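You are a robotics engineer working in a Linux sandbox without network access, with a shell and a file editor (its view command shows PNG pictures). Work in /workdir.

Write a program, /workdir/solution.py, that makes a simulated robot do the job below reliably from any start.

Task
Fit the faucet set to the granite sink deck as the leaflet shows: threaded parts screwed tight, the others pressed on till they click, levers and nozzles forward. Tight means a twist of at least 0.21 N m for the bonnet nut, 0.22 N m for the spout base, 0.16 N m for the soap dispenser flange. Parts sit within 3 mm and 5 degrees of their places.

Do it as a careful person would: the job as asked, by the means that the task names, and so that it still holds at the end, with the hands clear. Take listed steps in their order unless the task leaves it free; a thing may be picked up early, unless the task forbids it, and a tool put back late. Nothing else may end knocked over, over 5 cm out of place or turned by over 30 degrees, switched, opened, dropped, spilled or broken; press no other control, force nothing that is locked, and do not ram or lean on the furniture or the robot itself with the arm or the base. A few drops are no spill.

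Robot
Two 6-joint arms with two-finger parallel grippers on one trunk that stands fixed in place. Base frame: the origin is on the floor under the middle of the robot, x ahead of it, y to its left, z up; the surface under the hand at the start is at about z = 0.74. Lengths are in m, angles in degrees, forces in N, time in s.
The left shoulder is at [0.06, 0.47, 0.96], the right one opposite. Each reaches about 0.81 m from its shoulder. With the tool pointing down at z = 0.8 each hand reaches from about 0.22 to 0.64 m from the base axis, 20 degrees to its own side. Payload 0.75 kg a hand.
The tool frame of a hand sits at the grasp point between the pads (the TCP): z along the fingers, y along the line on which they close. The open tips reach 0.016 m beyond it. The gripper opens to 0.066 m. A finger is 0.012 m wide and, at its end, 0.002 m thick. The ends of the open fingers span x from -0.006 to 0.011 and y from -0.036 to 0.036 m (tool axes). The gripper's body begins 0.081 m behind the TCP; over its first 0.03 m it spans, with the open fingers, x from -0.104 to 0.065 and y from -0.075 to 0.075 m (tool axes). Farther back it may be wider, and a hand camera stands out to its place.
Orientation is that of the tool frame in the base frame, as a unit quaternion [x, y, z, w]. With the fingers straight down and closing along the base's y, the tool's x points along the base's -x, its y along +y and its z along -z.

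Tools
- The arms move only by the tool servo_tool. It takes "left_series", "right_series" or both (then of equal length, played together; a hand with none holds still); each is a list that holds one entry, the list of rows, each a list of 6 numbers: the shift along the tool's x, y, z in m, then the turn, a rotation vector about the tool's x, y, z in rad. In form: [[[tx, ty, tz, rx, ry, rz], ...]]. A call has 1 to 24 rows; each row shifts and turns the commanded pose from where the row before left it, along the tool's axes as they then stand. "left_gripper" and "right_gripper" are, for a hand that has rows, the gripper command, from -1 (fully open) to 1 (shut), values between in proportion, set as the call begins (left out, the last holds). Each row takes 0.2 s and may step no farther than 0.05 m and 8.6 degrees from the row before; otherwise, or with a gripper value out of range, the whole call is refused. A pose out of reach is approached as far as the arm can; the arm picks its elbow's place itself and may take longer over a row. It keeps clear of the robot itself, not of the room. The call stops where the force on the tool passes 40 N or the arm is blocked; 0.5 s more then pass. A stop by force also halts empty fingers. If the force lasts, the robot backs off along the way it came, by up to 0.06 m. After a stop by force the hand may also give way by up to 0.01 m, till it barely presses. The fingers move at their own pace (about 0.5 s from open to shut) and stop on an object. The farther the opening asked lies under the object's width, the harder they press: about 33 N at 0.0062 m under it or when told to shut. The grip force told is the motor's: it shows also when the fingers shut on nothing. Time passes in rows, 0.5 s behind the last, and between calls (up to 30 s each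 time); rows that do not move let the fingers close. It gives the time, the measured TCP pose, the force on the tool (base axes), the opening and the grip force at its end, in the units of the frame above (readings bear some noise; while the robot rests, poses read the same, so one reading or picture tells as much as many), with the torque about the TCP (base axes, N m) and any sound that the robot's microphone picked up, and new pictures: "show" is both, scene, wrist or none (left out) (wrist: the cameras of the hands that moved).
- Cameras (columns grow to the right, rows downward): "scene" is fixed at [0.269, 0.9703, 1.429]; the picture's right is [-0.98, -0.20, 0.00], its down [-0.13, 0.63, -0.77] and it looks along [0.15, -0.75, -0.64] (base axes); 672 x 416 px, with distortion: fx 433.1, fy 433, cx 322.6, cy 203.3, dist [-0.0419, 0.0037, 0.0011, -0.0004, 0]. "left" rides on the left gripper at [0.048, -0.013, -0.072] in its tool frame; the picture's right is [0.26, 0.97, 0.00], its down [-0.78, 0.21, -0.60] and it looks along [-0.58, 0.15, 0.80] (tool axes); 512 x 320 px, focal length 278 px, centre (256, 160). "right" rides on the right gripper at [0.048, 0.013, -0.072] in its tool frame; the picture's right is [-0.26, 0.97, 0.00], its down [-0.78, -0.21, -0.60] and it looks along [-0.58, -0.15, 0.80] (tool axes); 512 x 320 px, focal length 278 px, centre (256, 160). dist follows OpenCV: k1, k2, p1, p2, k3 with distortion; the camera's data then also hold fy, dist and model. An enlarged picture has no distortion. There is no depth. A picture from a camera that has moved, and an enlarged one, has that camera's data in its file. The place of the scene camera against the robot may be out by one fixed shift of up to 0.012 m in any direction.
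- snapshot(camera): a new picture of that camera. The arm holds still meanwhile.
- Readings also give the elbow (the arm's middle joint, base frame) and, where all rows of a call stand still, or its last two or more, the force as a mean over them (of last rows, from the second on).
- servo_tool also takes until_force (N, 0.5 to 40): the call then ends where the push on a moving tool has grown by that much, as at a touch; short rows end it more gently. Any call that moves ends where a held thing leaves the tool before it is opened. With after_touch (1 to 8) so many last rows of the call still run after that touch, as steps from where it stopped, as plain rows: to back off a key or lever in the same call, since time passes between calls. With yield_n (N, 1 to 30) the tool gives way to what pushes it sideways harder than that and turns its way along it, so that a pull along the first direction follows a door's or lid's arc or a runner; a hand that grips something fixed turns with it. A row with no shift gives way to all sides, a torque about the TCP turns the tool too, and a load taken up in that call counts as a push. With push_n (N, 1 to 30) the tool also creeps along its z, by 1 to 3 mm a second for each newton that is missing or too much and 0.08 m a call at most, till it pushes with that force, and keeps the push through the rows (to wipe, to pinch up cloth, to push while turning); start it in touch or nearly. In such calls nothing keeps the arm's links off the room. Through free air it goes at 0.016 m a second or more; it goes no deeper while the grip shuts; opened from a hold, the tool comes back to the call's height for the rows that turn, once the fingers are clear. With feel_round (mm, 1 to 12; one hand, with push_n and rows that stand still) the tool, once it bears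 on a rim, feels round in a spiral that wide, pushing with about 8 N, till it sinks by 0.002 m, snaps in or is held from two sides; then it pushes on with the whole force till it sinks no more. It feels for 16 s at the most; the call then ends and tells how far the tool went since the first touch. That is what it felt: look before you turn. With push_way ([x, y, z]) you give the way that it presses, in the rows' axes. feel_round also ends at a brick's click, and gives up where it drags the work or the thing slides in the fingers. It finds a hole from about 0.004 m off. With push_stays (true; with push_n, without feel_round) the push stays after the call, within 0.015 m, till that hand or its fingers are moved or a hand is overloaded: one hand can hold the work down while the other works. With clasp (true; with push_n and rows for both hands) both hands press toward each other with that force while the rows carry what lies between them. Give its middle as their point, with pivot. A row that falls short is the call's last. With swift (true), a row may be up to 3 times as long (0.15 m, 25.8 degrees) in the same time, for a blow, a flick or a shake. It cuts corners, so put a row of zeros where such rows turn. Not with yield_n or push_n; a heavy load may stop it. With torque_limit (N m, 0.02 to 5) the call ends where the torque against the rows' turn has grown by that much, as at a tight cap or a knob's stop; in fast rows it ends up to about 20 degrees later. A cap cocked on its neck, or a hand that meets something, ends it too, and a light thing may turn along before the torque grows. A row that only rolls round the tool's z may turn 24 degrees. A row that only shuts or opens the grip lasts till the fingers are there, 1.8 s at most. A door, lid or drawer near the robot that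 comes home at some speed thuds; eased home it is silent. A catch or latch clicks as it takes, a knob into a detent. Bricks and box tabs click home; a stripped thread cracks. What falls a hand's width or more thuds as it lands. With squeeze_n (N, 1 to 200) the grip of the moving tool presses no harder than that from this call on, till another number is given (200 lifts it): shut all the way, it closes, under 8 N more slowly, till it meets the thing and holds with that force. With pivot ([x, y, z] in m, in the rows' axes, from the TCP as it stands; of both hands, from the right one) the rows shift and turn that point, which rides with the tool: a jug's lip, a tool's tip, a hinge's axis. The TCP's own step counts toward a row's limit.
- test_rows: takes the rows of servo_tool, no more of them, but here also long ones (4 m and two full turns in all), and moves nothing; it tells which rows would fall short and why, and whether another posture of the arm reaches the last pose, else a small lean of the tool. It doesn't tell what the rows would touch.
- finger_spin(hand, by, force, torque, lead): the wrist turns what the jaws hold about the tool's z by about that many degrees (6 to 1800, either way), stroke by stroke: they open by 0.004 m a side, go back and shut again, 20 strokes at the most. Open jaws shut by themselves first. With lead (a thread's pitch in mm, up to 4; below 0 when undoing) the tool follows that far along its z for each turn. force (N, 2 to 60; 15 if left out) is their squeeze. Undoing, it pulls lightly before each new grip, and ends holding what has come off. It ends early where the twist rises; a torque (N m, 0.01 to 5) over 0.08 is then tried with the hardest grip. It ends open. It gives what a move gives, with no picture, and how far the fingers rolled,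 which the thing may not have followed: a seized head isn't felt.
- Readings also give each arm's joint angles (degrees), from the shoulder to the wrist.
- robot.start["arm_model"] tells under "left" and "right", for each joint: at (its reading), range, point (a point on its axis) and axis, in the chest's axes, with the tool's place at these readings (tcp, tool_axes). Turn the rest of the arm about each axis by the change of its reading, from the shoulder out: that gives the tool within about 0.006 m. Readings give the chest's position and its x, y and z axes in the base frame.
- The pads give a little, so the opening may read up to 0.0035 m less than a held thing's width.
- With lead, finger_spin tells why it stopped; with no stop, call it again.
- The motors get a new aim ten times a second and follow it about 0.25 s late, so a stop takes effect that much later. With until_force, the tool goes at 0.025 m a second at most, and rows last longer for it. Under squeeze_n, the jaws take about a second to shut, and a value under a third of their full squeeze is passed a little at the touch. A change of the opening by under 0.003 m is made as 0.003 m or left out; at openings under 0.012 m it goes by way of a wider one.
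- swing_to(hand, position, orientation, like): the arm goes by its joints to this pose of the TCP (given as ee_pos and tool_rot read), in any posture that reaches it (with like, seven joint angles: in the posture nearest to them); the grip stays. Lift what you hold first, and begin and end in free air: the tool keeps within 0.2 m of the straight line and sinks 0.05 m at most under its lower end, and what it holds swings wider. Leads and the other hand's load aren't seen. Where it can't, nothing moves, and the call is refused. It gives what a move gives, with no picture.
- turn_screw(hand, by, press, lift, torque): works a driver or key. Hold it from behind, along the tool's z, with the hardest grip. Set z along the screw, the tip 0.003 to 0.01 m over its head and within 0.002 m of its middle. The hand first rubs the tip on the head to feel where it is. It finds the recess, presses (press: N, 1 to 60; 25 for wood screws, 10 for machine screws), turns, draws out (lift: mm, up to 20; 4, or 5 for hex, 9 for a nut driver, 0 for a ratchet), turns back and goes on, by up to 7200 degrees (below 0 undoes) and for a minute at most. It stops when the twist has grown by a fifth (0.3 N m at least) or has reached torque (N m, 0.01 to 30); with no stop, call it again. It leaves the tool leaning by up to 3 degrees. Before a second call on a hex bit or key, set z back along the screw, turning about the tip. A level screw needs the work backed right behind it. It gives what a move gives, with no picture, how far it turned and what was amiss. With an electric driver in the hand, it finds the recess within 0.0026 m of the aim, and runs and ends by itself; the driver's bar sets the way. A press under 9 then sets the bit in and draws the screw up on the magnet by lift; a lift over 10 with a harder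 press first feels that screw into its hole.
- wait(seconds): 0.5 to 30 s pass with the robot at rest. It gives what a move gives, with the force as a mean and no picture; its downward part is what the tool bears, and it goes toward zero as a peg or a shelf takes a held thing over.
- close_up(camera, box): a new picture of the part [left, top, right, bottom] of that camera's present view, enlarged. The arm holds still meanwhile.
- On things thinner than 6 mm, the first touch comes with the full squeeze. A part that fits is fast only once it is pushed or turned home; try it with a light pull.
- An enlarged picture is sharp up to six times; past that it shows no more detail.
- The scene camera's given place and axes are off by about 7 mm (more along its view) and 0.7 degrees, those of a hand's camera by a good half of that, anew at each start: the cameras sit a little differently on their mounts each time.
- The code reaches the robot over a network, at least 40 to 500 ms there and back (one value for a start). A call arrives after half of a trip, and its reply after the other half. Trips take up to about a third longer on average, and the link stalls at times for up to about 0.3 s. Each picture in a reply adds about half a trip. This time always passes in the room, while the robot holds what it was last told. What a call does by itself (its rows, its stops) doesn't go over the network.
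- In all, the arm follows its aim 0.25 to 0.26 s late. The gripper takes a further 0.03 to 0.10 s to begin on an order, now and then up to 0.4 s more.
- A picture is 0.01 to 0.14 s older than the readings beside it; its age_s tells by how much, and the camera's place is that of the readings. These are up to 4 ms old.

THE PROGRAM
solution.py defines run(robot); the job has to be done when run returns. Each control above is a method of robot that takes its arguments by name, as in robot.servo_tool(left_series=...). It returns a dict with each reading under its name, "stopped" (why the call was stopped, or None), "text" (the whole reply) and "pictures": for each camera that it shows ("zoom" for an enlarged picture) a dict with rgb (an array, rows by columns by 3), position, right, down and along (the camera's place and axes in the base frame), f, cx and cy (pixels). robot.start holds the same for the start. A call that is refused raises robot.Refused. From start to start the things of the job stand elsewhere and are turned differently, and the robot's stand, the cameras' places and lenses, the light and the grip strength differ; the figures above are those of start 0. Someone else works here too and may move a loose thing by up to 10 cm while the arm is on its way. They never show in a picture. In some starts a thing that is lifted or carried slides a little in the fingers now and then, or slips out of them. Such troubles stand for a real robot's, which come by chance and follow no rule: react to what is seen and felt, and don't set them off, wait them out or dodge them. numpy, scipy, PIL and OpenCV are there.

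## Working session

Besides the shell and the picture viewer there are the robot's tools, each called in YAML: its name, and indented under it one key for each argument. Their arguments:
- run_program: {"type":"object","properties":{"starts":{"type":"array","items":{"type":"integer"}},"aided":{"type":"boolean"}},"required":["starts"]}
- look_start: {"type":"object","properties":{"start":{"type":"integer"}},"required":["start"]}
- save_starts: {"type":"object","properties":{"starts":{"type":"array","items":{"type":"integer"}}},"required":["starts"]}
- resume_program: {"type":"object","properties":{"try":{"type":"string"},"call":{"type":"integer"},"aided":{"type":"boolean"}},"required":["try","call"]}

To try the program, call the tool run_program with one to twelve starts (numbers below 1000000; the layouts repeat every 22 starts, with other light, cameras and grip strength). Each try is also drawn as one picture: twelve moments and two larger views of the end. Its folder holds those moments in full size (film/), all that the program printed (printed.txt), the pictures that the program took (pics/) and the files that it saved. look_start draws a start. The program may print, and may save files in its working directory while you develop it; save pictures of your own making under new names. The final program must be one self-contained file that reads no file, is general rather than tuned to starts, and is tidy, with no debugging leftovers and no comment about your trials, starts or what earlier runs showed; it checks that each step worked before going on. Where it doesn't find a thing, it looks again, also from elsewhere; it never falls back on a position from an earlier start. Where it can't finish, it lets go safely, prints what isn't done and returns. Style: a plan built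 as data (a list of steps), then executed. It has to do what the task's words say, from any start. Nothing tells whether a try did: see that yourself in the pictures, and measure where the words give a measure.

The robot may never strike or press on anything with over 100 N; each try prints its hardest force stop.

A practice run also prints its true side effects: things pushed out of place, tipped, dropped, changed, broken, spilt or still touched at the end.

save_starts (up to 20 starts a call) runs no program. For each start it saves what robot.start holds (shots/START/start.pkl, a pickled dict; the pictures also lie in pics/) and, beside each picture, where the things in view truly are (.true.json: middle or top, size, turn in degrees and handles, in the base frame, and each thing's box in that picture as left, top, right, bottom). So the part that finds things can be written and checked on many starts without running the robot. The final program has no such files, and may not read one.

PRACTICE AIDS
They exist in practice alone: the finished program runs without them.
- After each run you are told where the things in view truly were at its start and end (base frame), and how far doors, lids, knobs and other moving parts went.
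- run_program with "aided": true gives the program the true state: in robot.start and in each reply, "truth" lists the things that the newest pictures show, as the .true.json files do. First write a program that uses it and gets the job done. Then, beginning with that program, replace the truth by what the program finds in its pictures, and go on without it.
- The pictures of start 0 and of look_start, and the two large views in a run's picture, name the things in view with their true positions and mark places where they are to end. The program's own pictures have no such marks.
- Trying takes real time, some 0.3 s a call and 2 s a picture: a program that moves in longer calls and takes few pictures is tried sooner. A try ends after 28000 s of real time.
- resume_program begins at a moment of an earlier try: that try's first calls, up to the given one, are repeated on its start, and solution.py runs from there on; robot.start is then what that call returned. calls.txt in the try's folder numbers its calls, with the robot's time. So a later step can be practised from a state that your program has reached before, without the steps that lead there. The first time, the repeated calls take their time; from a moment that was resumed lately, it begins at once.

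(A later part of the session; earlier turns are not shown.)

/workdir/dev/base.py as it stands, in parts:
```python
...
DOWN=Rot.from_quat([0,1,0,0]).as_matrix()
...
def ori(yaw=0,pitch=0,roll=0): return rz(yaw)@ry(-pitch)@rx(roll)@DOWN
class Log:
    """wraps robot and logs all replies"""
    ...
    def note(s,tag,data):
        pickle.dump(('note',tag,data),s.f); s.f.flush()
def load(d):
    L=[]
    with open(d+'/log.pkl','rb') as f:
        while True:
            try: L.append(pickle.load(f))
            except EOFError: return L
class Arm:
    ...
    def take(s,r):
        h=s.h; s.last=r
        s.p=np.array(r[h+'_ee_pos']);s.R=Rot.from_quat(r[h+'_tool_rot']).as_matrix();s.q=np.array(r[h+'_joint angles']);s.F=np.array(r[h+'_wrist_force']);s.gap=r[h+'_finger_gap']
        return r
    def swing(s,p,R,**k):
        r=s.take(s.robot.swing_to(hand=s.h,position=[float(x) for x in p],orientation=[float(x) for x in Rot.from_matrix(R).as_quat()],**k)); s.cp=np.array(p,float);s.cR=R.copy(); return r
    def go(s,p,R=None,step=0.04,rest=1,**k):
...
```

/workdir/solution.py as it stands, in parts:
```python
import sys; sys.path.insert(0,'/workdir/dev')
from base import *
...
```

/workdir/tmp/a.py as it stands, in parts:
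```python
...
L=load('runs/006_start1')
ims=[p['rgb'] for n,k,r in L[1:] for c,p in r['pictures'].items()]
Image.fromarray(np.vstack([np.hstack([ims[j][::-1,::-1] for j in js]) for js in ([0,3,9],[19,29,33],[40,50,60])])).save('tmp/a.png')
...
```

View /workdir/tmp/a.png

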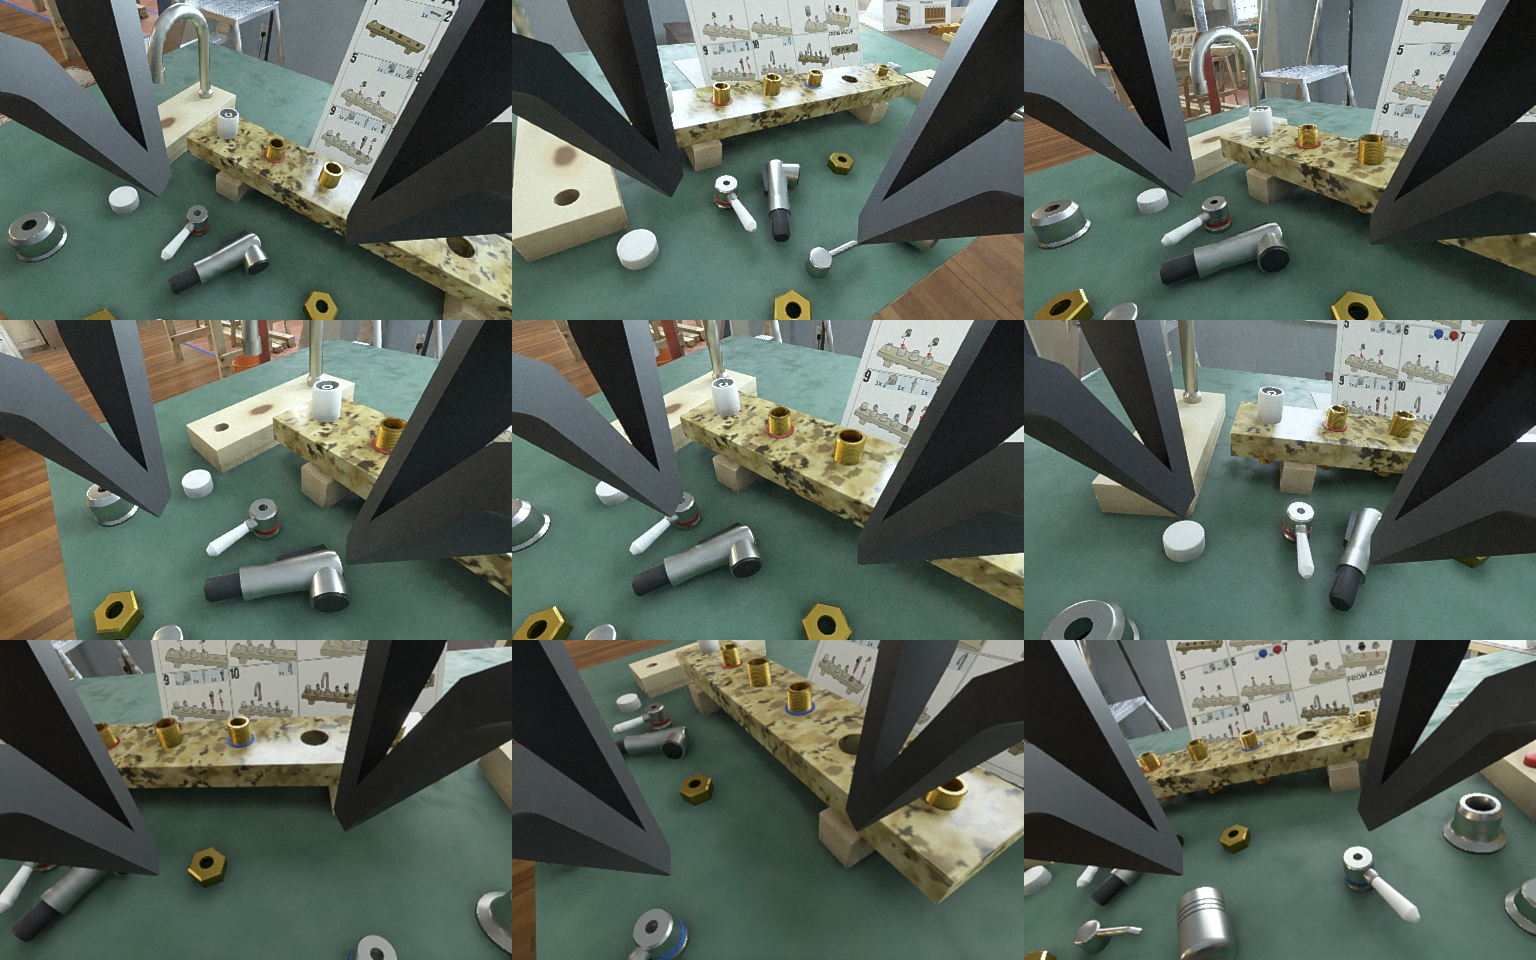

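```bash
cd /workdir; cat > dev/ba.py <<'E'
import sys; sys.path.insert(0,'/workdir/dev')
from base import *
import cv2, scipy.sparse as sp, scipy.sparse.linalg as spl
def views(d):
    V=[]
    for n,k,r in load(d):
        if n=='note': continue
        for c,p in r['pictures'].items():
            if c in('left','right'):
                V.append(dict(h=c,rgb=p['rgb'],C=np.array(p['position']),Rc=np.array([p['right'],p['down'],p['along']]).T,f=p['f'],c=np.array([p['cx'],p['cy']]),
                  p=np.array(r[c+'_ee_pos']),R=Rot.from_quat(r[c+'_tool_rot']).as_matrix(),q=np.array(r[c+'_joint angles']),F=np.array(r[c+'_wrist_force']),T=np.array(r[c+'_torque']),truth=r.get('truth'),gap=r[c+'_finger_gap']))
                u,s,vt=np.linalg.svd(V[-1]['Rc']);V[-1]['Rc']=u@vt
    return V
def fingermask(V):
    M={}
    for h in('left','right'):
        a=np.array([v['rgb'].astype(np.float32) for v in V if v['h']==h])
        g=np.median(a[...,1]-a[...,2],0); s=np.percentile(a.max(-1)-a.min(-1),80,axis=0)
        m=(cv2.GaussianBlur(s.astype(np.float32),(0,0),2)<22).astype(np.uint8)
        M[h]=1-cv2.dilate(cv2.morphologyEx(m,cv2.MORPH_OPEN,np.ones((9,9))),np.ones((9,9)))
    return M
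def tracks(V,M):
    sift=cv2.SIFT_create(1500,contrastThreshold=0.02,enable_precise_upscale=True)
    for v in V:
        k,d=sift.detectAndCompute(cv2.cvtColor(v['rgb'],cv2.COLOR_RGB2GRAY),M[v['h']]*255)
        v['u']=np.array([p.pt for p in k])+0.5; d=np.sqrt(d/d.sum(1,keepdims=True)); v['d']=d
    par={}
    def find(a):
        while par.setdefault(a,a)!=a: par[a]=par[par[a]]; a=par[a]
        return a
    for i,a in enumerate(V):
        for j in range(i):
            b=V[j]
            if a['Rc'][:,2]@b['Rc'][:,2]<0.75 or np.linalg.norm(a['C']-b['C'])>0.3: continue
            S=a['d']@b['d'].T; o=np.argsort(-S,1)[:,:2]; r=np.arange(len(S))
            d=np.sqrt(np.maximum(2-2*S[r[:,None],o],0)); ok=(d[:,0]<0.75*d[:,1])&(S.argmax(0)[o[:,0]]==r)
            if ok.sum()<20: continue
            ia=r[ok];ib=o[ok,0]
            E,m=cv2.findEssentialMat((a['u'][ia]-a['c'])/a['f'],(b['u'][ib]-b['c'])/b['f'],np.eye(3),cv2.RANSAC,0.999,0.8/278)
            if m is None or m.sum()<15: continue
            for x,y in zip(ia[m[:,0]>0],ib[m[:,0]>0]): par[find((i,x))]=find((j,y))
    T={}
    for k in list(par): T.setdefault(find(k),[]).append(k)
    return [t for t in T.values() if len(t)>=3 and len({i for i,x in t})==len(t)]
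def skew(v):
    S=np.zeros(v.shape[:-1]+(3,3));S[...,0,1]=-v[...,2];S[...,0,2]=v[...,1];S[...,1,0]=v[...,2];S[...,1,2]=-v[...,0];S[...,2,0]=-v[...,1];S[...,2,1]=v[...,0];return S
def adjust(V,T):
    ci=np.array([i for t in T for i,x in t]);pi=np.array([n for n,t in enumerate(T) for _ in t]);U=np.array([(V[i]['u'][x]-V[i]['c'])/V[i]['f'] for t in T for i,x in t])
    C=np.array([v['C'] for v in V]);R=np.array([v['Rc'] for v in V]);C0=C.copy();R0=R.copy()
    d=np.einsum('nij,nj->ni',R[ci],np.c_[U,np.ones(len(U))])
    X=np.zeros((len(T),3));s=np.clip((0.79-C[ci,2])/np.minimum(d[:,2],-.2),0.1,0.6);np.add.at(X,pi,C[ci]+d*s[:,None]);X/=np.bincount(pi)[:,None];X0=X.copy()
    nc=len(V);lam=1
    for it in range(60):
        q=np.einsum('nji,nj->ni',R[ci],X[pi]-C[ci]);q[:,2]=np.maximum(q[:,2],0.03)
        r=(q[:,:2]/q[:,2:]-U)*278;e=np.linalg.norm(r,axis=1);sc=max(0.6,30*0.85**it);w=1/np.sqrt(1+(e/sc)**2)/0.4
        P=np.zeros((len(q),2,3));P[:,0,0]=P[:,1,1]=1/q[:,2];P[:,:,2]=-q[:,:2]/q[:,2:]**2;P*=278*w[:,None,None]
        JX=P@R[ci].transpose(0,2,1);JR=JX@skew(X[pi]-C[ci])
        J=np.concatenate([-JX,JR,JX],2);cols=np.concatenate([ci[:,None]*6+np.arange(6),nc*6+pi[:,None]*3+np.arange(3)],1)
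        J=sp.csr_matrix((J.ravel(),(np.repeat(np.arange(2*len(q)),9),np.repeat(cols,2,0).ravel())),shape=(2*len(q),nc*6+3*len(X)))
        pr=np.r_[np.tile([1/.02**2]*3+[1/.2**2]*3,nc),np.full(X.size,1/3.**2)]
        dev=np.r_[np.c_[C-C0,Rot.from_matrix(R@R0.transpose(0,2,1)).as_rotvec()].ravel(),(X-X0).ravel()]
        H=(J.T@J+sp.diags(pr+np.r_[np.zeros(nc*6),np.full(X.size,1e3*0.8**it)])).tocsr();g=J.T@(r*w[:,None]).ravel()+pr*dev
        A=H[:nc*6,:nc*6];B=H[:nc*6,nc*6:];D=H[nc*6:,nc*6:].tobsr((3,3));Di=sp.bsr_matrix((np.linalg.inv(D.data),D.indices,D.indptr))
        S=(A-B@Di@B.T).toarray();dc=-np.linalg.solve(S,g[:nc*6]-B@(Di@g[nc*6:]));dx=-Di@(g[nc*6:]+B.T@dc)
        dc=dc.reshape(-1,6);C+=dc[:,:3];R=Rot.from_rotvec(dc[:,3:]).as_matrix()@R;X+=dx.reshape(-1,3)
    print('median err',np.median(e),len(e),(e<1).mean())
    cov=np.sqrt(np.diag(np.linalg.inv(S))).reshape(-1,6)
    for i,v in enumerate(V): v['Ct']=C[i];v['Rt']=R[i];v['n']=int((e[ci==i]<1).sum())
    good=np.bincount(pi,e<1)>=4
    return X[good]
if __name__=='__main__':
    d=sys.argv[1];V=views(d);M=fingermask(V);T=tracks(V,M);print(len(V),len(T));X=adjust(V,T)
    pickle.dump((V,X),open(d+'/ba.pkl','wb'))
    for v in V: print(v['h'],v['n'],(v['Ct']-v['C']).round(4),np.degrees(Rot.from_matrix(v['Rt']@v['Rc'].T).as_rotvec()).round(1),np.degrees(v['R'].T@Rot.from_matrix(v['Rt']@v['Rc'].T).as_rotvec()).round(1),v['q'])
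E
time python3 dev/ba.py runs/006_start1; python3 dev/ba.py runs/006_start2 | head -2
```

```text
74 2306
median err 0.23815912345214854 15771 0.8852323885612834
right 122 [0.0025 0.0008 0.0017] [-1.3  0.7 -0.6] [1.3 0.7 0.6] [60.3 15.3  0.  70.7  0.  94.6 60.2]
left 188 [ 0.002  -0.0014 -0.0038] [ 3.6 -0.7 -1.6] [-3.6 -0.8  1.5] [51.9 17.   0.  80.   0.1 83.8 51.7]
left 152 [-0.0006 -0.0009 -0.0055] [ 4.  -0.4 -1.3] [-3.4 -1.4  2.1] [44.3 14.6  0.  82.  -4.3 72.5 63.6]
left 158 [-0.001  -0.0007 -0.0018] [ 3.8 -0.2 -2. ] [-3.3 -1.3  2.5] [45.8 19.5  0.  91.  -7.9 66.7 63.9]
left 68 [-0.0125  0.0033 -0.0261] [5.4 3.8 0.1] [-6.6 -0.5 -0.6] [ 33.7  58.4   0.   15.4   3.5 110.4  73.9]
left 55 [-0.0049 -0.008  -0.0028] [ 3.3  1.4 -2.8] [-0.8  3.4  2.9] [ 19.5  -8.6   0.  123.   13.4  52.9 -27.8]
left 207 [ 0.0035 -0.0009 -0.0008] [ 3.6 -1.  -1.6] [-3.3 -1.7  1.6] [58.6 24.3  0.  79.1 -8.9 85.2 66.3]
left 223 [ 0.0001 -0.0001 -0.0036] [ 3.8 -0.8 -2.3] [-3.3 -1.5  2.7] [51.8 24.5  0.  83.7 -1.9 63.9 68.2]
left 192 [ 0.0079 -0.0012 -0.0014] [ 3.3 -2.7 -1.2] [-2.7 -2.8  2.1] [ 78.4  33.5   0.   67.8 -16.8  76.7  84.3]
left 66 [ 0.0022 -0.0012  0.    ] [ 3.6 -0.7 -1.6] [-3.5  1.3  1.5] [54.5 43.2  0.  57.4 -1.6 84.1 21.7]
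left 125 [ 0.0012 -0.0015 -0.0024] [ 3.6 -0.5 -1.9] [-3.6  1.1  1.6] [50.4 30.7  0.  69.9  4.9 80.9 25.8]
left 142 [ 0.0004 -0.0002  0.0009] [ 4.  -0.8 -1. ] [-2.6 -2.8  1.8] [ 54.8  42.2   0.   60.6 -23.5  83.   86.5]
left 138 [ 0.003  -0.0022  0.0012] [ 3.7 -1.1 -1.4] [-3.7  0.6  1.7] [ 61.8  39.7   0.   64.8 -13.8  81.4  32.8]
left 195 [-0.001  -0.0005 -0.0039] [ 4.  -0.5 -1.7] [-2.8 -2.4  2.2] [47.8 25.1  0.  79.2 -8.1 71.2 82.4]
left 132 [-0.0014  0.0003 -0.0015] [ 4.1 -0.5 -0.9] [-1.6 -3.6  1.5] [ 50.3  44.3   0.   53.2 -16.7  85.9 106.5]
left 123 [ 0.0053 -0.0038 -0.0026] [ 3.7 -1.7 -2.3] [-3.3  0.3  3.3] [ 63.4 -10.2   0.  124.1  -7.7  51.2  42.7]
left 45 [-0.0032 -0.005  -0.0004] [ 3.7  0.3 -1.5] [-0.5  3.8  1.2] [ 38.3  27.5   0.   70.2   1.6  86.2 -40.4]
left 180 [-0.0003 -0.0005 -0.0025] [ 4.1 -1.  -1.8] [-2.  -3.   2.8] [ 53.5  26.7   0.   84.4 -15.4  62.   99.3]
left 146 [ 0.0062 -0.0027  0.0001] [ 3.5 -2.1 -1.8] [-3.5 -0.7  2.8] [ 71.9  21.2   0.   91.1 -17.3  62.4  54.2]
left 251 [ 0.0031 -0.0009 -0.0007] [ 3.6 -1.1 -0.3] [-3.5 -1.3  0.7] [ 61.4  45.4   0.   41.2 -14.2  98.8  60.5]
left 34 [ 0.0003 -0.0051 -0.0005] [ 3.7 -0.4 -2.6] [-1.8  3.1  2.9] [ 50.2  12.4   0.  104.4   6.6  50.7 -10.5]
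left 128 [-0.0035 -0.0006 -0.0026] [ 3.8  0.1 -1.6] [-2.7 -2.6  1.7] [41.2 35.   0.  68.8 -7.4 82.2 84.4]
left 71 [-0.0007 -0.005   0.003 ] [ 3.9  0.2 -1.8] [-1.5  3.3  2.3] [ 45.   27.3   0.   84.8 -15.4  72.6 -20. ]
left 213 [ 0.0055 -0.0008 -0.0009] [ 3.5 -1.9 -0.6] [-2.7 -2.9  1.2] [ 70.3  40.2   0.   51.6 -16.6  91.9  84.8]
left 33 [-0.0043 -0.0083  0.0021] [ 3.9  1.2 -1.9] [-0.2  4.1  1.8] [ 27.7  -0.2   0.  105.6   3.9  72.6 -41.1]
left 188 [ 0.0051 -0.0008 -0.0013] [ 3.6 -2.3 -1.9] [-2.4 -2.6  3.1] [ 70.9  22.8   0.   91.1 -19.5  57.6  90. ]
left 115 [ 0.0063 -0.0019  0.0036] [ 3.4 -2.4 -1.3] [-1.3 -3.7  2. ] [ 77.8  34.6   0.   77.4 -31.7  81.1 107.2]
left 150 [-0.0006 -0.0014  0.0001] [ 3.8 -0.1 -1.7] [-3.3  1.6  2. ] [46.3 38.3  0.  65.8 -5.6 74.  18.2]
left 143 [ 0.0048 -0.0013 -0.0025] [ 3.7 -1.9 -1.6] [-2.1 -2.9  2.7] [ 65.9   6.6   0.  101.7 -17.6  65.8  95.1]
left 247 [ 0.0009  0.     -0.0024] [ 3.9 -0.7 -1.5] [-3.6 -0.7  2. ] [51.5 32.3  0.  68.8 -6.1 74.  52.2]
left 98 [ 0.0016 -0.0041 -0.0028] [ 3.7 -0.1 -2.4] [-3.2  1.4  2.8] [ 44.  -10.3   0.  121.6   0.5  60.2  22. ]
left 229 [-0.002  -0.0001 -0.0032] [ 3.9 -0.1 -1.2] [-3.3 -1.8  1.5] [43.9 40.8  0.  55.3 -5.8 83.5 69.1]
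left 179 [ 0.0047  0.     -0.0014] [ 3.7 -2.1 -1.6] [-2.4 -2.8  2.6] [ 68.7  34.9   0.   73.2 -17.3  67.   90.8]
left 198 [ 0.0058 -0.0045  0.0006] [ 3.8 -1.8 -1.8] [-3.4 -0.6  2.9] [ 66.6   2.4   0.  113.5 -24.3  61.8  53.4]
left 95 [ 0.0025 -0.0038  0.0019] [ 3.8 -0.4 -2.1] [-2.2  2.8  2.5] [ 52.4  20.9   0.   91.9 -10.4  67.4  -4.8]
left 65 [-0.0046 -0.0059 -0.0031] [ 3.6  1.1 -3.1] [-2.3  2.   3.9] [ 26.6  -1.1   0.  126.    1.   35.8  16.3]
left 195 [ 0.0014 -0.0001 -0.0025] [ 4.  -1.1 -1.1] [-2.  -3.3  1.9] [ 56.5  30.    0.   69.2 -15.9  78.9  98.1]
left 162 [ 0.0001 -0.0001 -0.0011] [ 3.9 -0.7 -1.8] [-2.2 -3.   2.2] [ 53.3  30.2   0.   79.3 -14.4  74.3  94.9]
right 269 [0.0002 0.0018 0.0011] [-1.3  0.3 -0.6] [0.9 1.  0.5] [50.4 31.5  0.  54.5 -2.  92.6 15.8]
right 235 [-0.0026  0.0017  0.0008] [-1.4  0.3 -0.6] [0.4 1.3 0.7] [ 48.6  50.4   0.   32.2   8.5  90.  -18.9]
right 239 [-0.0025 -0.0008  0.0004] [-1.   0.3 -0.5] [0.7 0.9 0.4] [ 61.7  58.2   0.   13.5  -7.  103.3  23.1]
right 193 [-0.0018 -0.0004  0.0027] [-1.1  0.8 -0.5] [0.4 1.2 0.6] [54.7 29.2  0.  78.7  3.9 53.6 12.1]
right 224 [-0.0039  0.0001  0.0009] [-1.   0.6 -0.5] [0.8 0.9 0.5] [54.7 61.3  0.  17.1 -2.3 92.4 35. ]
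right 244 [-0.0015  0.0022  0.0008] [-1.6  0.6 -0.5] [1.1 1.2 0.8] [47.6 42.2  0.  42.6  9.4 92.1 19.2]
right 169 [0.0006 0.0006 0.0037] [-1.1  0.8 -0.4] [0.5 1.2 0.5] [ 48.1  14.9   0.  103.8   5.1  43.    6.7]
right 168 [-0.0032  0.001   0.0008] [-1.2  0.4 -0.5] [1.  0.8 0.5] [ 50.9  58.9   0.   20.3  -1.4 100.4  30.3]
right 340 [-0.0018  0.0029  0.0017] [-1.   0.3 -0.6] [0.3 1.1 0.4] [ 41.9  36.7   0.   64.8   1.3  64.7 -22.8]
right 251 [-0.0015  0.0054  0.0012] [-1.4  0.2 -0.6] [0.2 1.3 0.7] [ 32.4  61.    0.   16.4   9.1 100.  -43.3]
right 85 [0.0043 0.0042 0.0029] [-1.   0.4 -0.5] [-0.   1.1  0.5] [ 21.3   6.6   0.  105.4  15.9  55.9 -66.1]
right 354 [-0.0023  0.0018  0.0001] [-1.3  0.1 -0.6] [0.7 1.1 0.5] [ 50.7  55.1   0.   19.1  -1.8 102.4  -4.3]
right 200 [-0.0029  0.0029  0.0016] [-1.2  0.7 -0.6] [0.8 1.2 0.6] [40.8 47.6  0.  49.8  4.8 70.  10.6]
right 279 [-0.0009 -0.0013  0.003 ] [-0.7  1.1 -0.4] [0.7 1.1 0.4] [ 63.   19.    0.   90.7 -10.4  49.6  60.5]
right 239 [-0.0028  0.0035  0.0019] [-1.4  0.1 -0.6] [0.4 1.3 0.7] [ 37.7  48.6   0.   46.8   9.7  81.2 -37.3]
right 239 [ 0.0006 -0.0021  0.0034] [-0.5  0.8 -0.4] [0.4 0.9 0.3] [ 71.3  14.5   0.   95.8 -23.1  57.7  70.5]
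right 83 [0.0032 0.0054 0.0031] [-1.1  0.4 -0.5] [0.1 1.2 0.5] [ 20.5  13.1   0.  100.7  16.4  55.5 -60.6]
right 171 [0.0007 0.0026 0.0029] [-1.1  0.6 -0.6] [0.1 1.3 0.6] [ 40.4  14.2   0.   93.6  12.7  55.1 -35.6]
right 110 [ 0.0004 -0.0006  0.0037] [-0.6  0.9 -0.4] [-0.2  1.   0.5] [ 53.6  10.6   0.  114.    1.8  21.3  -8.6]
right 265 [-0.0023  0.0014  0.0012] [-1.1  0.5 -0.6] [0.1 1.2 0.6] [ 49.8  35.2   0.   58.1   7.5  68.3 -23.1]
right 218 [-0.0007 -0.0006  0.0022] [-1.   0.7 -0.5] [0.5 1.1 0.5] [59.7 23.4  0.  78.2 -1.5 60.8 18.8]
right 281 [-0.0009  0.0033  0.0017] [-1.3  0.8 -0.6] [-0.1  1.4  0.9] [ 36.1  29.8   0.   70.4  25.7  65.4 -51.7]
right 361 [-0.0025  0.0031  0.001 ] [-1.2  0.1 -0.6] [0.3 1.2 0.6] [ 44.3  53.7   0.   27.5   0.8  92.5 -29. ]
right 292 [-0.0004  0.0037  0.0025] [-1.5  0.5 -0.5] [0.6 1.4 0.6] [ 34.   29.1   0.   75.1  12.3  69.5 -20.3]
right 234 [-0.002  -0.002   0.0029] [-0.7  1.  -0.4] [0.6 1.1 0.3] [ 64.3  26.3   0.   83.6 -12.8  50.7  56.1]
right 248 [-0.0016 -0.0011  0.0021] [-0.9  0.4 -0.6] [0.4 0.9 0.4] [60.3 36.2  0.  61.8 -8.8 71.9 15.8]
right 395 [-0.002   0.004   0.0014] [-1.1  0.2 -0.7] [0.3 1.2 0.6] [ 40.7  41.6   0.   49.3   2.9  78.3 -28.3]
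right 166 [0.0005 0.0029 0.0039] [-0.8  0.4 -0.6] [0.3 1.  0.4] [ 37.6  16.5   0.  104.7   0.8  35.6 -18.3]
right 277 [-0.0013  0.0032  0.0024] [-1.3  0.7 -0.5] [0.6 1.3 0.6] [38.1 33.   0.  71.2  8.3 64.1 -6.7]
right 279 [-0.0002  0.0053  0.0013] [-1.4  0.4 -0.6] [0.3 1.3 0.7] [ 31.7  37.5   0.   53.   10.6  83.3 -36.6]
right 163 [-0.0014  0.002   0.0034] [-0.9  0.4 -0.5] [0.3 1.  0.3] [ 43.7  29.2   0.   86.5  -4.   48.1 -10.7]
right 280 [-0.0023  0.0036  0.0015] [-1.5  0.4 -0.5] [0.4 1.4 0.7] [ 37.3  48.    0.   46.9  10.9  81.  -26.8]
right 267 [-0.0025  0.0018  0.0007] [-1.5  0.5 -0.5] [0.9 1.2 0.7] [ 46.8  59.8   0.   15.6   8.  102.7  12.7]
right 235 [-0.0004  0.0001  0.0024] [-0.8  0.5 -0.6] [0.2 1.  0.4] [57.6 23.5  0.  80.2 -7.8 58.3  2. ]
right 256 [-0.0025 -0.      0.0016] [-0.9  0.4 -0.6] [0.5 0.9 0.4] [56.1 39.6  0.  57.8 -8.8 70.7 16.7]
right 201 [-0.0002  0.0004  0.0028] [-1.1  0.5 -0.5] [0.5 1.1 0.4] [50.6 21.1  0.  89.5  1.6 54.4  1.3]
74 2264
median err 0.2193047454205448 14670 0.8967961826857532
real	0m33.885s
user	0m49.499s
sys	0m0.928s
```

```bash
cd /workdir; cat > dev/kin.py <<'E'
from base import *
J6=[0,1,3,4,5,6]
class Kin:
    def __init__(s,start,h):
        m=start['arm_model'][h]; cp=np.array(start['chest position']); ca=np.array(start['chest axes']).T
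        s.at=np.radians(m['at'])[J6]; s.pt=np.array(m['point'])[J6]@ca.T+cp; s.ax=np.array(m['axis'])[J6]@ca.T; s.ax/=np.linalg.norm(s.ax,axis=1,keepdims=True)
        s.tcp=ca@m['tcp']+cp; u,_,vt=np.linalg.svd(ca@np.array(m['tool_axes']).T); s.R0=u@vt
    def fk(s,q):
        R=np.eye(3);t=np.zeros(3);P=[];A=[]
        for j in range(6):
            P.append(R@s.pt[j]+t);A.append(R@s.ax[j])
            D=Rot.from_rotvec(s.ax[j]*(q[j]-s.at[j])).as_matrix()
            t=R@(s.pt[j]-D@s.pt[j])+t;R=R@D
        return R@s.tcp+t,R@s.R0,np.array(P),np.array(A)
    def jac(s,q):
        p,R,P,A=s.fk(q); return np.vstack([np.cross(A,p-P).T,A.T])
    def grav(s,q):
        p,R,P,A=s.fk(q)
        coms=[(1,(P[1]+P[2])/2,0.8),(2,(P[2]+P[4])/2,0.8),(5,P[4]+0.09*R[:,2]-0.01*R[:,0],0.9)]
        return np.array([sum(A[j]@np.cross(c-P[j],[0,0,-9.81*m]) for l,c,m in coms if l>=j) for j in range(6)])
E
cat > tmp/fit.py <<'E'
import sys; sys.path.insert(0,'dev')
from kin import *
from scipy.optimize import least_squares
d=sys.argv[1]
V,X=pickle.load(open(d+'/ba.pkl','rb')); st=load(d)[0][2]
K={h:Kin(st,h) for h in('left','right')}
V=[v for v in V if v['n']>60]
for v in V:
    k=K[v['h']]; v['q6']=np.radians(v['q'])[J6]; v['fk']=k.fk(v['q6']); v['g']=k.grav(v['q6']); v['tau']=k.jac(v['q6']).T@np.r_[v['F'],v['T']]
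print('fk err',np.abs([v['fk'][0]-v['p'] for v in V]).max(0))
def res(x,mode):
    G=Rot.from_rotvec(x[:3]).as_matrix();out=[]
    for v in V:
        a=x[7:37] if v['h']=='left' else x[37:67]
        dq=a[:6]+(a[12:18]*v['g'] if mode>=1 else 0)+(a[18:24]*np.tanh(v['g']/0.05) if mode>=2 else 0)+(a[24:30]*v['tau'] if mode>=3 else 0)
        p,R,_,_=K[v['h']].fk(v['q6']+dq);p0,R0,_,_=v['fk'];D=R@R0.T
        C=p+D@(v['C']-p0)+R@a[6:9];Rc=R@Rot.from_rotvec(a[9:12]).as_matrix()@R0.T@v['Rc']
        Ct=(1+x[6])*G@(v['Ct']-[.4,0,1])+[.4,0,1]+x[3:6]
        out.append(np.r_[(C-Ct)*1000,np.degrees(Rot.from_matrix(Rc@(G@v['Rt']).T).as_rotvec())*4])
    return np.array(out)
for mode in range(4):
    r=least_squares(lambda x:np.r_[res(x,mode).ravel(),x*5],np.zeros(67),loss='soft_l1');x=r.x;e=res(x,mode)
    print('mode',mode,'rms',(np.median(np.abs(e),0)*1.48/[1,1,1,4,4,4]).round(2),'gauge',x[:7])
    for a in(x[7:37],x[37:67]): print('  off',np.degrees(a[:6]).round(1),'cam',(a[6:9]*1e3).round(1),np.degrees(a[9:12]).round(2),'comp',np.degrees(a[12:18]).round(2),'bl',np.degrees(a[18:24]).round(2),'tau',np.degrees(a[24:30]).round(2))
E
python3 tmp/fit.py runs/006_start1 & python3 tmp/fit.py runs/006_start2 > tmp/o2; wait; cat tmp/o2
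```

```text
fk err [0.0006 0.0006 0.0008]
mode 0 rms [0.34 0.35 0.4  0.06 0.06 0.05] gauge [ 0.0068 -0.005  -0.0134 -0.0018  0.0047 -0.003   0.0164]
  off [ 0.7  0.5  0.1 -3.4  2.2 -0.9] cam [-1.2  0.   0.5] [ 0.12 -0.09  0.32] comp [-0. -0. -0.  0.  0.  0.] bl [ 0.  0. -0. -0. -0. -0.] tau [ 0.  0. -0. -0. -0.  0.]
  off [ 0.7  0.4 -0.1 -0.2 -0.3  1.3] cam [ 0.5  0.7 -1.3] [0.59 0.55 0.68] comp [0. 0. 0. 0. 0. 0.] bl [0. 0. 0. 0. 0. 0.] tau [0. 0. 0. 0. 0. 0.]
mode 1 rms [0.27 0.35 0.32 0.07 0.06 0.04] gauge [ 0.0067 -0.0052 -0.0135 -0.0017  0.0045 -0.003   0.0165]
  off [ 0.7  0.7  0.3 -3.4  2.2 -0.7] cam [-1.1  0.2  0.1] [ 0.13 -0.09  0.54] comp [ 0.   -0.03 -0.07 -0.   -0.44 -1.95] bl [-0.  0.  0. -0. -0.  0.] tau [-0. -0.  0.  0.  0.  0.]
  off [ 0.7  0.4  0.4 -0.2 -0.2  1.1] cam [ 0.5  0.8 -1.3] [0.6  0.55 0.85] comp [-0.    0.   -0.13 -0.04 -0.11  2.76] bl [0. 0. 0. 0. 0. 0.] tau [0. 0. 0. 0. 0. 0.]
mode 2 rms [0.27 0.37 0.32 0.06 0.06 0.04] gauge [ 0.0067 -0.0052 -0.0135 -0.0017  0.0045 -0.003   0.0165]
  off [ 0.7  0.4  0.2 -3.4  2.2 -0.7] cam [-1.1  0.1  0.1] [ 0.13 -0.09  0.5 ] comp [-0.   -0.03 -0.09  0.01 -0.6   0.06] bl [ 0.    0.36  0.19 -0.01  0.03 -0.12] tau [-0. -0. -0. -0. -0. -0.]
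  off [ 0.7  0.2  0.2 -0.2 -0.1  1.2] cam [ 0.5  0.7 -1.3] [0.6  0.55 0.81] comp [ 0.    0.   -0.13 -0.16 -0.08 -0.02] bl [-0.    0.21  0.2   0.02 -0.1   0.17] tau [0. 0. 0. 0. 0. 0.]
mode 3 rms [0.27 0.35 0.31 0.08 0.06 0.04] gauge [ 0.0065 -0.0053 -0.0137 -0.0015  0.0043 -0.0032  0.0168]
  off [ 0.7  0.4  0.2 -3.4  2.2 -1.5] cam [-1.3 -0.4  0.3] [ 0.14 -0.09 -0.21] comp [-0.   -0.03 -0.1  -0.01 -0.68  0.01] bl [ 0.    0.39  0.18 -0.01  0.05 -0.12] tau [ 0.    0.04 -0.03  0.05  0.04 -0.41]
  off [ 0.7  0.2  0.2 -0.2 -0.1  1.1] cam [ 0.6  0.8 -1.3] [0.6  0.55 0.89] comp [ 0.    0.   -0.13 -0.13 -0.07 -0.03] bl [-0.    0.21  0.23  0.02 -0.12  0.16] tau [ 0.   -0.    0.   -0.09 -0.    0.55]
fk err [0.0006 0.0006 0.0008]
mode 0 rms [0.22 0.44 0.49 0.05 0.06 0.06] gauge [ 0.0147 -0.0115  0.0073 -0.0002  0.007   0.0021  0.0154]
  off [-1.  -0.1 -0.2  1.7  0.8  0.6] cam [ 3.3  2.  -1.2] [0.15 0.03 0.46] comp [ 0. -0.  0. -0.  0. -0.] bl [ 0. -0.  0.  0.  0.  0.] tau [-0. -0. -0.  0.  0.  0.]
  off [ 2.1 -0.4  0.9 -3.5 -3.5  1.8] cam [ 0.7 -1.8  2.4] [-0.3   0.18  1.12] comp [0. 0. 0. 0. 0. 0.] bl [0. 0. 0. 0. 0. 0.] tau [0. 0. 0. 0. 0. 0.]
mode 1 rms [0.27 0.46 0.45 0.07 0.08 0.04] gauge [ 0.0177 -0.0109  0.0092  0.001   0.0076 -0.0017  0.015 ]
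  off [-1.1  0.1 -0.6  1.6  0.7  0.6] cam [3.3 1.9 0.3] [ 0.16 -0.    0.43] comp [-0.    0.    0.13  0.36  0.11  0.63] bl [-0.  0.  0.  0. -0. -0.] tau [-0.  0.  0.  0. -0.  0.]
  off [ 2.   1.4 -1.8 -3.4 -4.1  2.1] cam [ 0.1 -2.3  4.1] [-0.36 -0.14  0.64] comp [ 0.   -0.21  0.73  1.34  1.49 -4.78] bl [0. 0. 0. 0. 0. 0.] tau [0. 0. 0. 0. 0. 0.]
mode 2 rms [0.26 0.38 0.45 0.07 0.08 0.05] gauge [ 0.0176 -0.0108  0.0102  0.0014  0.008  -0.0013  0.0152]
  off [-1.2  0.  -0.3  1.6  0.7  0.5] cam [3.3 1.9 0.1] [ 0.16 -0.    0.35] comp [-0.    0.    0.12  0.38  0.1   0.04] bl [-0.    0.04 -0.26 -0.    0.    0.04] tau [-0. -0. -0. -0. -0.  0.]
  off [ 2.   0.7 -1.  -3.4 -6.   1.1] cam [ 0.  -1.3  4. ] [-0.41 -0.08  1.53] comp [ 0.   -0.21  0.75  1.43  0.35 -0.14] bl [-0.    0.73 -1.01 -0.04  2.2  -0.24] tau [0. 0. 0. 0. 0. 0.]
mode 3 rms [0.22 0.38 0.46 0.09 0.07 0.05] gauge [ 0.0173 -0.0108  0.0097  0.0012  0.008  -0.0006  0.0153]
  off [-1.1  0.  -0.3  1.6  0.8  0.4] cam [ 3.3  1.9 -0.2] [0.16 0.   0.32] comp [0.   0.01 0.14 0.36 0.09 0.01] bl [ 0.    0.   -0.3  -0.01 -0.01  0.06] tau [ 0.02 -0.02  0.    0.04 -0.01  0.1 ]
  off [ 2.   0.5 -0.7 -3.4 -6.   0.6] cam [ 0.1 -0.7  4. ] [-0.37 -0.05  2.09] comp [ 0.   -0.18  0.54  1.15  0.68 -0.13] bl [-0.    0.54 -0.68 -0.02  2.31 -0.23] tau [ 0.01  0.22 -0.03 -0.12 -0.   -0.02]
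```

```bash
cd /workdir; cat > dev/k2.py <<'E'
from base import *
def RZ(a):
    c,s=np.cos(a),np.sin(a);o=np.zeros_like(c);return np.stack([c,-s,o,s,c,o,o,o,o+1],-1).reshape(np.shape(a)+(3,3))
def RY(a):
    c,s=np.cos(a),np.sin(a);o=np.zeros_like(c);return np.stack([c,o,s,o,o+1,o,-s,o,c],-1).reshape(np.shape(a)+(3,3))
UP=np.array([0.05955,0,0.3]);L2=0.3;L3=0.1997
class K:
    def __init__(s,h): s.sg=1 if h=='left' else -1; s.S=np.array([.06,.47*s.sg,.96]); s.sign=np.array([-s.sg,1,1,-s.sg,1,-s.sg])
    def read(s,r,h): return np.radians(r[h+'_joint angles'])[[0,1,3,4,5,6]]*s.sign
    def fk(s,q):
        A=RZ(q[0]);B=A@RY(q[1]);C=A@RY(q[1]+q[2]);D=C@RZ(q[3]);R=D@RY(q[4])@RZ(q[5])
        e=s.S+B@UP;w=e+C[:,2]*L2;p=w+R[:,2]*L3
        return p,R,np.array([s.S,s.S,e,w,w,w]),np.array([A[:,2],A[:,1],A[:,1],C[:,2],D[:,1],R[:,2]])
    def ik(s,p,R):
        w=p-R[:,2]*L3-s.S;q1=np.arctan2(w[1],w[0]);d=np.linalg.norm(w);l=np.linalg.norm(UP);o=np.arctan2(UP[0],UP[2])
        c=(d*d-l*l-L2*L2)/(2*l*L2)
        if abs(c)>1: return None
        b=np.arccos(c);q2=np.arctan2(np.hypot(w[0],w[1]),w[2])-np.arctan2(L2*np.sin(b),l+L2*np.cos(b))-o;q3=b+o
        W=(RZ(q1)@RY(q2+q3)).T@R
        return np.array([q1,q2,q3,np.arctan2(W[1,2],W[0,2]),np.arccos(W[2,2]),np.arctan2(W[2,1],-W[2,0])])
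    def jac(s,q):
        p,R,P,A=s.fk(q); return np.vstack([np.cross(A,p-P).T,A.T])
    def grav(s,q):
        p,R,P,A=s.fk(q)
        coms=[(1,(P[1]+P[2])/2,0.8),(2,(P[2]+P[4])/2,0.8),(5,P[4]+0.09*R[:,2]-0.01*R[:,0],0.9)]
        return np.array([sum(A[j]@np.cross(c-P[j],[0,0,-9.81*m]) for l,c,m in coms if l>=j) for j in range(6)])
def rows_along(k,qa,qb):
    for n in range(1,200):
        P=[k.fk(qa+(qb-qa)*t)[:2] for t in np.linspace(0,1,n+1)]
        rows=np.array([np.r_[a[1].T@(b[0]-a[0]),Rot.from_matrix(a[1].T@b[1]).as_rotvec()] for a,b in zip(P,P[1:])])
        if np.linalg.norm(rows[:,:3],axis=1).max()<0.045 and np.linalg.norm(rows[:,3:],axis=1).max()<0.14: return rows.tolist()
E
cat > solution.py <<'E'
import sys; sys.path.insert(0,'/workdir/dev')
from k2 import *
def run(robot):
    robot=Log(robot)
    rng=np.random.default_rng(1)
    for h,sg in(('left',1),('right',-1)):
        robot.swing_to(hand=h,position=[0.3,0.5*sg,1.1],orientation=[0,1,0,0])
    for h,sg in(('left',1),('right',-1)):
        k=K(h);p=np.array([.35,.3*sg,1.05]);r=robot.swing_to(hand=h,position=list(p),orientation=[0,1,0,0])
        qc=k.ik(p,DOWN);q0=qc.copy()
        robot.note('lag',(h,qc,qc,r))
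        for i in range(70):
            if i%5==0:
                while True:
                    p=np.array([rng.uniform(.25,.48),sg*rng.uniform(-.1,.45),rng.uniform(1.0,1.05)])
                    q=k.ik(p,ori(rng.uniform(-70,70),rng.uniform(-10,50),0))
                    if q is not None and q[2]>.55 and q[4]>.35 and q[4]<1.9 and abs(q[3])<1.5 and abs(q[5])<2.6 and q[1]<1.1 and q[2]<2.4: break
            else: q=qc+np.radians(rng.normal(size=6)*[1,1,1,2,2,2])*(1.2 if i%5<3 else .3)
            rows=rows_along(k,qc,q)+[[0.]*6]*3
            for j in range(0,len(rows),24): r=robot.servo_tool(**{h+'_series':[rows[j:j+24]]})
            if r['stopped'] or 'reach' in r['text']: print(r['text'])
            robot.note('lag',(h,qc,q,r)); qc=q
        robot.swing_to(hand=h,position=[0.3,0.5*sg,1.1],orientation=[0,1,0,0])
E
```

```text
(no output)
```

run_program:
  starts: [1,2,3]

```text
start 1: the program ran to its end; ended at 296 s after 146 calls; force stops 0; side effects: none; picture: runs/007_start1/film.png
truly, at the start (base frame, m): granite sink deck middle [0.626, 0.106, 0.791], turned -91.0 degrees; red faucet cartridge middle [0.556, -0.235, 0.796], turned -91.0 degrees; handle escutcheon middle [0.396, 0.408, 0.758], turned 118.0 degrees; blue faucet cartridge middle [0.555, -0.291, 0.796], turned -91.0 degrees; handle escutcheon middle [0.435, -0.36, 0.758], turned -175.0 degrees; spout gasket middle [0.439, -0.26, 0.787], turned -91.0 degrees; soap pump middle [0.735, -0.301, 0.748], turned -171.0 degrees; side sprayer middle [0.478, 0.211, 0.754], turned -79.0 degrees; bonnet nut middle [0.366, 0.273, 0.748], turned -64.0 degrees; hot lever handle middle [0.489, 0.269, 0.756], turned -88.0 degrees; red index button middle [0.5, -0.233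, 0.779], turned -91.0 degrees; bonnet nut middle [0.501, 0.094, 0.748], turned 143.0 degrees; cold lever handle middle [0.4, -0.049, 0.756], turned -63.0 degrees; blue index button middle [0.499, -0.289, 0.779], turned -91.0 degrees; spout base middle [0.455, -0.155, 0.76], turned 161.0 degrees; gooseneck spout middle [0.676, 0.423, 0.848], turned -90.0 degrees
truly, at the end (base frame, m): granite sink deck middle [0.626, 0.106, 0.791], turned -91.0 degrees; red faucet cartridge middle [0.556, -0.235, 0.796], turned -91.0 degrees; handle escutcheon middle [0.396, 0.408, 0.758], turned 118.0 degrees; blue faucet cartridge middle [0.555, -0.291, 0.796], turned -91.0 degrees; handle escutcheon middle [0.435, -0.36, 0.758], turned -175.0 degrees; spout gasket middle [0.439, -0.26, 0.787], turned -91.0 degrees; soap pump middle [0.735, -0.301, 0.748], turned -171.0 degrees; side sprayer middle [0.478, 0.211, 0.754], turned -79.0 degrees; bonnet nut middle [0.366, 0.273, 0.748], turned -64.0 degrees; hot lever handle middle [0.489, 0.269, 0.756], turned -88.0 degrees; red index button middle [0.5, -0.233, 0.779], turned -91.0 degrees; bonnet nut middle [0.501, 0.094, 0.748], turned 143.0 degrees; cold lever handle middle [0.4, -0.049, 0.756], turned -63.0 degrees; blue index button middle [0.499, -0.289, 0.779], turned -91.0 degrees; spout base middle [0.455, -0.155, 0.76], turned 161.0 degrees; gooseneck spout middle [0.676, 0.423, 0.848], turned -90.0 degrees

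start 2: the program ran to its end; ended at 274 s after 146 calls; force stops 0; side effects: none; picture: runs/007_start2/film.png
truly, at the start (base frame, m): granite sink deck middle [0.553, 0.005, 0.791], turned -90.0 degrees; red faucet cartridge middle [0.579, -0.278, 0.796], turned -90.0 degrees; handle escutcheon middle [0.337, 0.239, 0.758], turned -99.0 degrees; blue faucet cartridge middle [0.579, -0.334, 0.796], turned -90.0 degrees; handle escutcheon middle [0.435, -0.134, 0.758], turned 49.0 degrees; spout gasket middle [0.462, -0.306, 0.787], turned -90.0 degrees; soap pump middle [0.702, -0.457, 0.748], turned -132.0 degrees; side sprayer middle [0.324, 0.335, 0.754], turned 92.0 degrees; bonnet nut middle [0.381, 0.08, 0.748], turned -111.0 degrees; hot lever handle middle [0.519, 0.503, 0.756], turned -163.0 degrees; red index button middle [0.523, -0.278, 0.779], turned -90.0 degrees; bonnet nut middle [0.34, -0.136, 0.748], turned 109.0 degrees; cold lever handle middle [0.37, -0.415, 0.756], turned 0.0 degrees; blue index button middle [0.523, -0.334, 0.779], turned -90.0 degrees; spout base middle [0.44, 0.186, 0.76], turned -17.0 degrees; gooseneck spout middle [0.557, 0.34, 0.848], turned -91.0 degrees
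truly, at the end (base frame, m): granite sink deck middle [0.553, 0.005, 0.791], turned -90.0 degrees; red faucet cartridge middle [0.579, -0.278, 0.796], turned -90.0 degrees; handle escutcheon middle [0.337, 0.239, 0.758], turned -99.0 degrees; blue faucet cartridge middle [0.579, -0.334, 0.796], turned -90.0 degrees; handle escutcheon middle [0.435, -0.134, 0.758], turned 49.0 degrees; spout gasket middle [0.462, -0.306, 0.787], turned -90.0 degrees; soap pump middle [0.702, -0.457, 0.748], turned -132.0 degrees; side sprayer middle [0.324, 0.335, 0.754], turned 92.0 degrees; bonnet nut middle [0.381, 0.08, 0.748], turned -111.0 degrees; hot lever handle middle [0.519, 0.503, 0.756], turned -163.0 degrees; red index button middle [0.523, -0.278, 0.779], turned -90.0 degrees; bonnet nut middle [0.34, -0.136, 0.748], turned 109.0 degrees; cold lever handle middle [0.37, -0.415, 0.756], turned 0.0 degrees; blue index button middle [0.523, -0.334, 0.779], turned -90.0 degrees; spout base middle [0.44, 0.186, 0.76], turned -17.0 degrees; gooseneck spout middle [0.557, 0.34, 0.848], turned -91.0 degrees

start 3: the program ran to its end; ended at 238 s after 146 calls; force stops 0; side effects: none; picture: runs/007_start3/film.png
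truly, at the start (base frame, m): granite sink deck middle [0.536, 0.183, 0.791], turned -83.0 degrees; red faucet cartridge middle [0.562, -0.131, 0.796], turned -88.0 degrees; handle escutcheon middle [0.334, 0.518, 0.758], turned -167.0 degrees; blue faucet cartridge middle [0.565, -0.187, 0.796], turned -88.0 degrees; handle escutcheon middle [0.315, 0.044, 0.758], turned -87.0 degrees; spout gasket middle [0.447, -0.164, 0.787], turned -88.0 degrees; soap pump middle [0.309, -0.066, 0.748], turned -19.0 degrees; side sprayer middle [0.499, 0.662, 0.754], turned -30.0 degrees; bonnet nut middle [0.397, 0.304, 0.748], turned 96.0 degrees; hot lever handle middle [0.361, 0.678, 0.756], turned 46.0 degrees; red index button middle [0.506, -0.134, 0.779], turned -88.0 degrees; bonnet nut middle [0.415, 0.39, 0.748], turned -52.0 degrees; cold lever handle middle [0.383, 0.14, 0.756], turned 31.0 degrees; blue index button middle [0.509, -0.19, 0.779], turned -88.0 degrees; spout base middle [0.303, 0.206, 0.76], turned -89.0 degrees; gooseneck spout middle [0.547, 0.519, 0.848], turned -88.0 degrees
truly, at the end (base frame, m): granite sink deck middle [0.536, 0.183, 0.791], turned -83.0 degrees; red faucet cartridge middle [0.562, -0.131, 0.796], turned -88.0 degrees; handle escutcheon middle [0.334, 0.518, 0.758], turned -167.0 degrees; blue faucet cartridge middle [0.565, -0.187, 0.796], turned -88.0 degrees; handle escutcheon middle [0.315, 0.044, 0.758], turned -87.0 degrees; spout gasket middle [0.447, -0.164, 0.787], turned -88.0 degrees; soap pump middle [0.309, -0.066, 0.748], turned -19.0 degrees; side sprayer middle [0.499, 0.662, 0.754], turned -30.0 degrees; bonnet nut middle [0.397, 0.304, 0.748], turned 96.0 degrees; hot lever handle middle [0.361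, 0.678, 0.756], turned 46.0 degrees; red index button middle [0.506, -0.134, 0.779], turned -88.0 degrees; bonnet nut middle [0.415, 0.39, 0.748], turned -52.0 degrees; cold lever handle middle [0.383, 0.14, 0.756], turned 31.0 degrees; blue index button middle [0.509, -0.19, 0.779], turned -88.0 degrees; spout base middle [0.303, 0.206, 0.76], turned -89.0 degrees; gooseneck spout middle [0.547, 0.519, 0.848], turned -88.0 degrees
```

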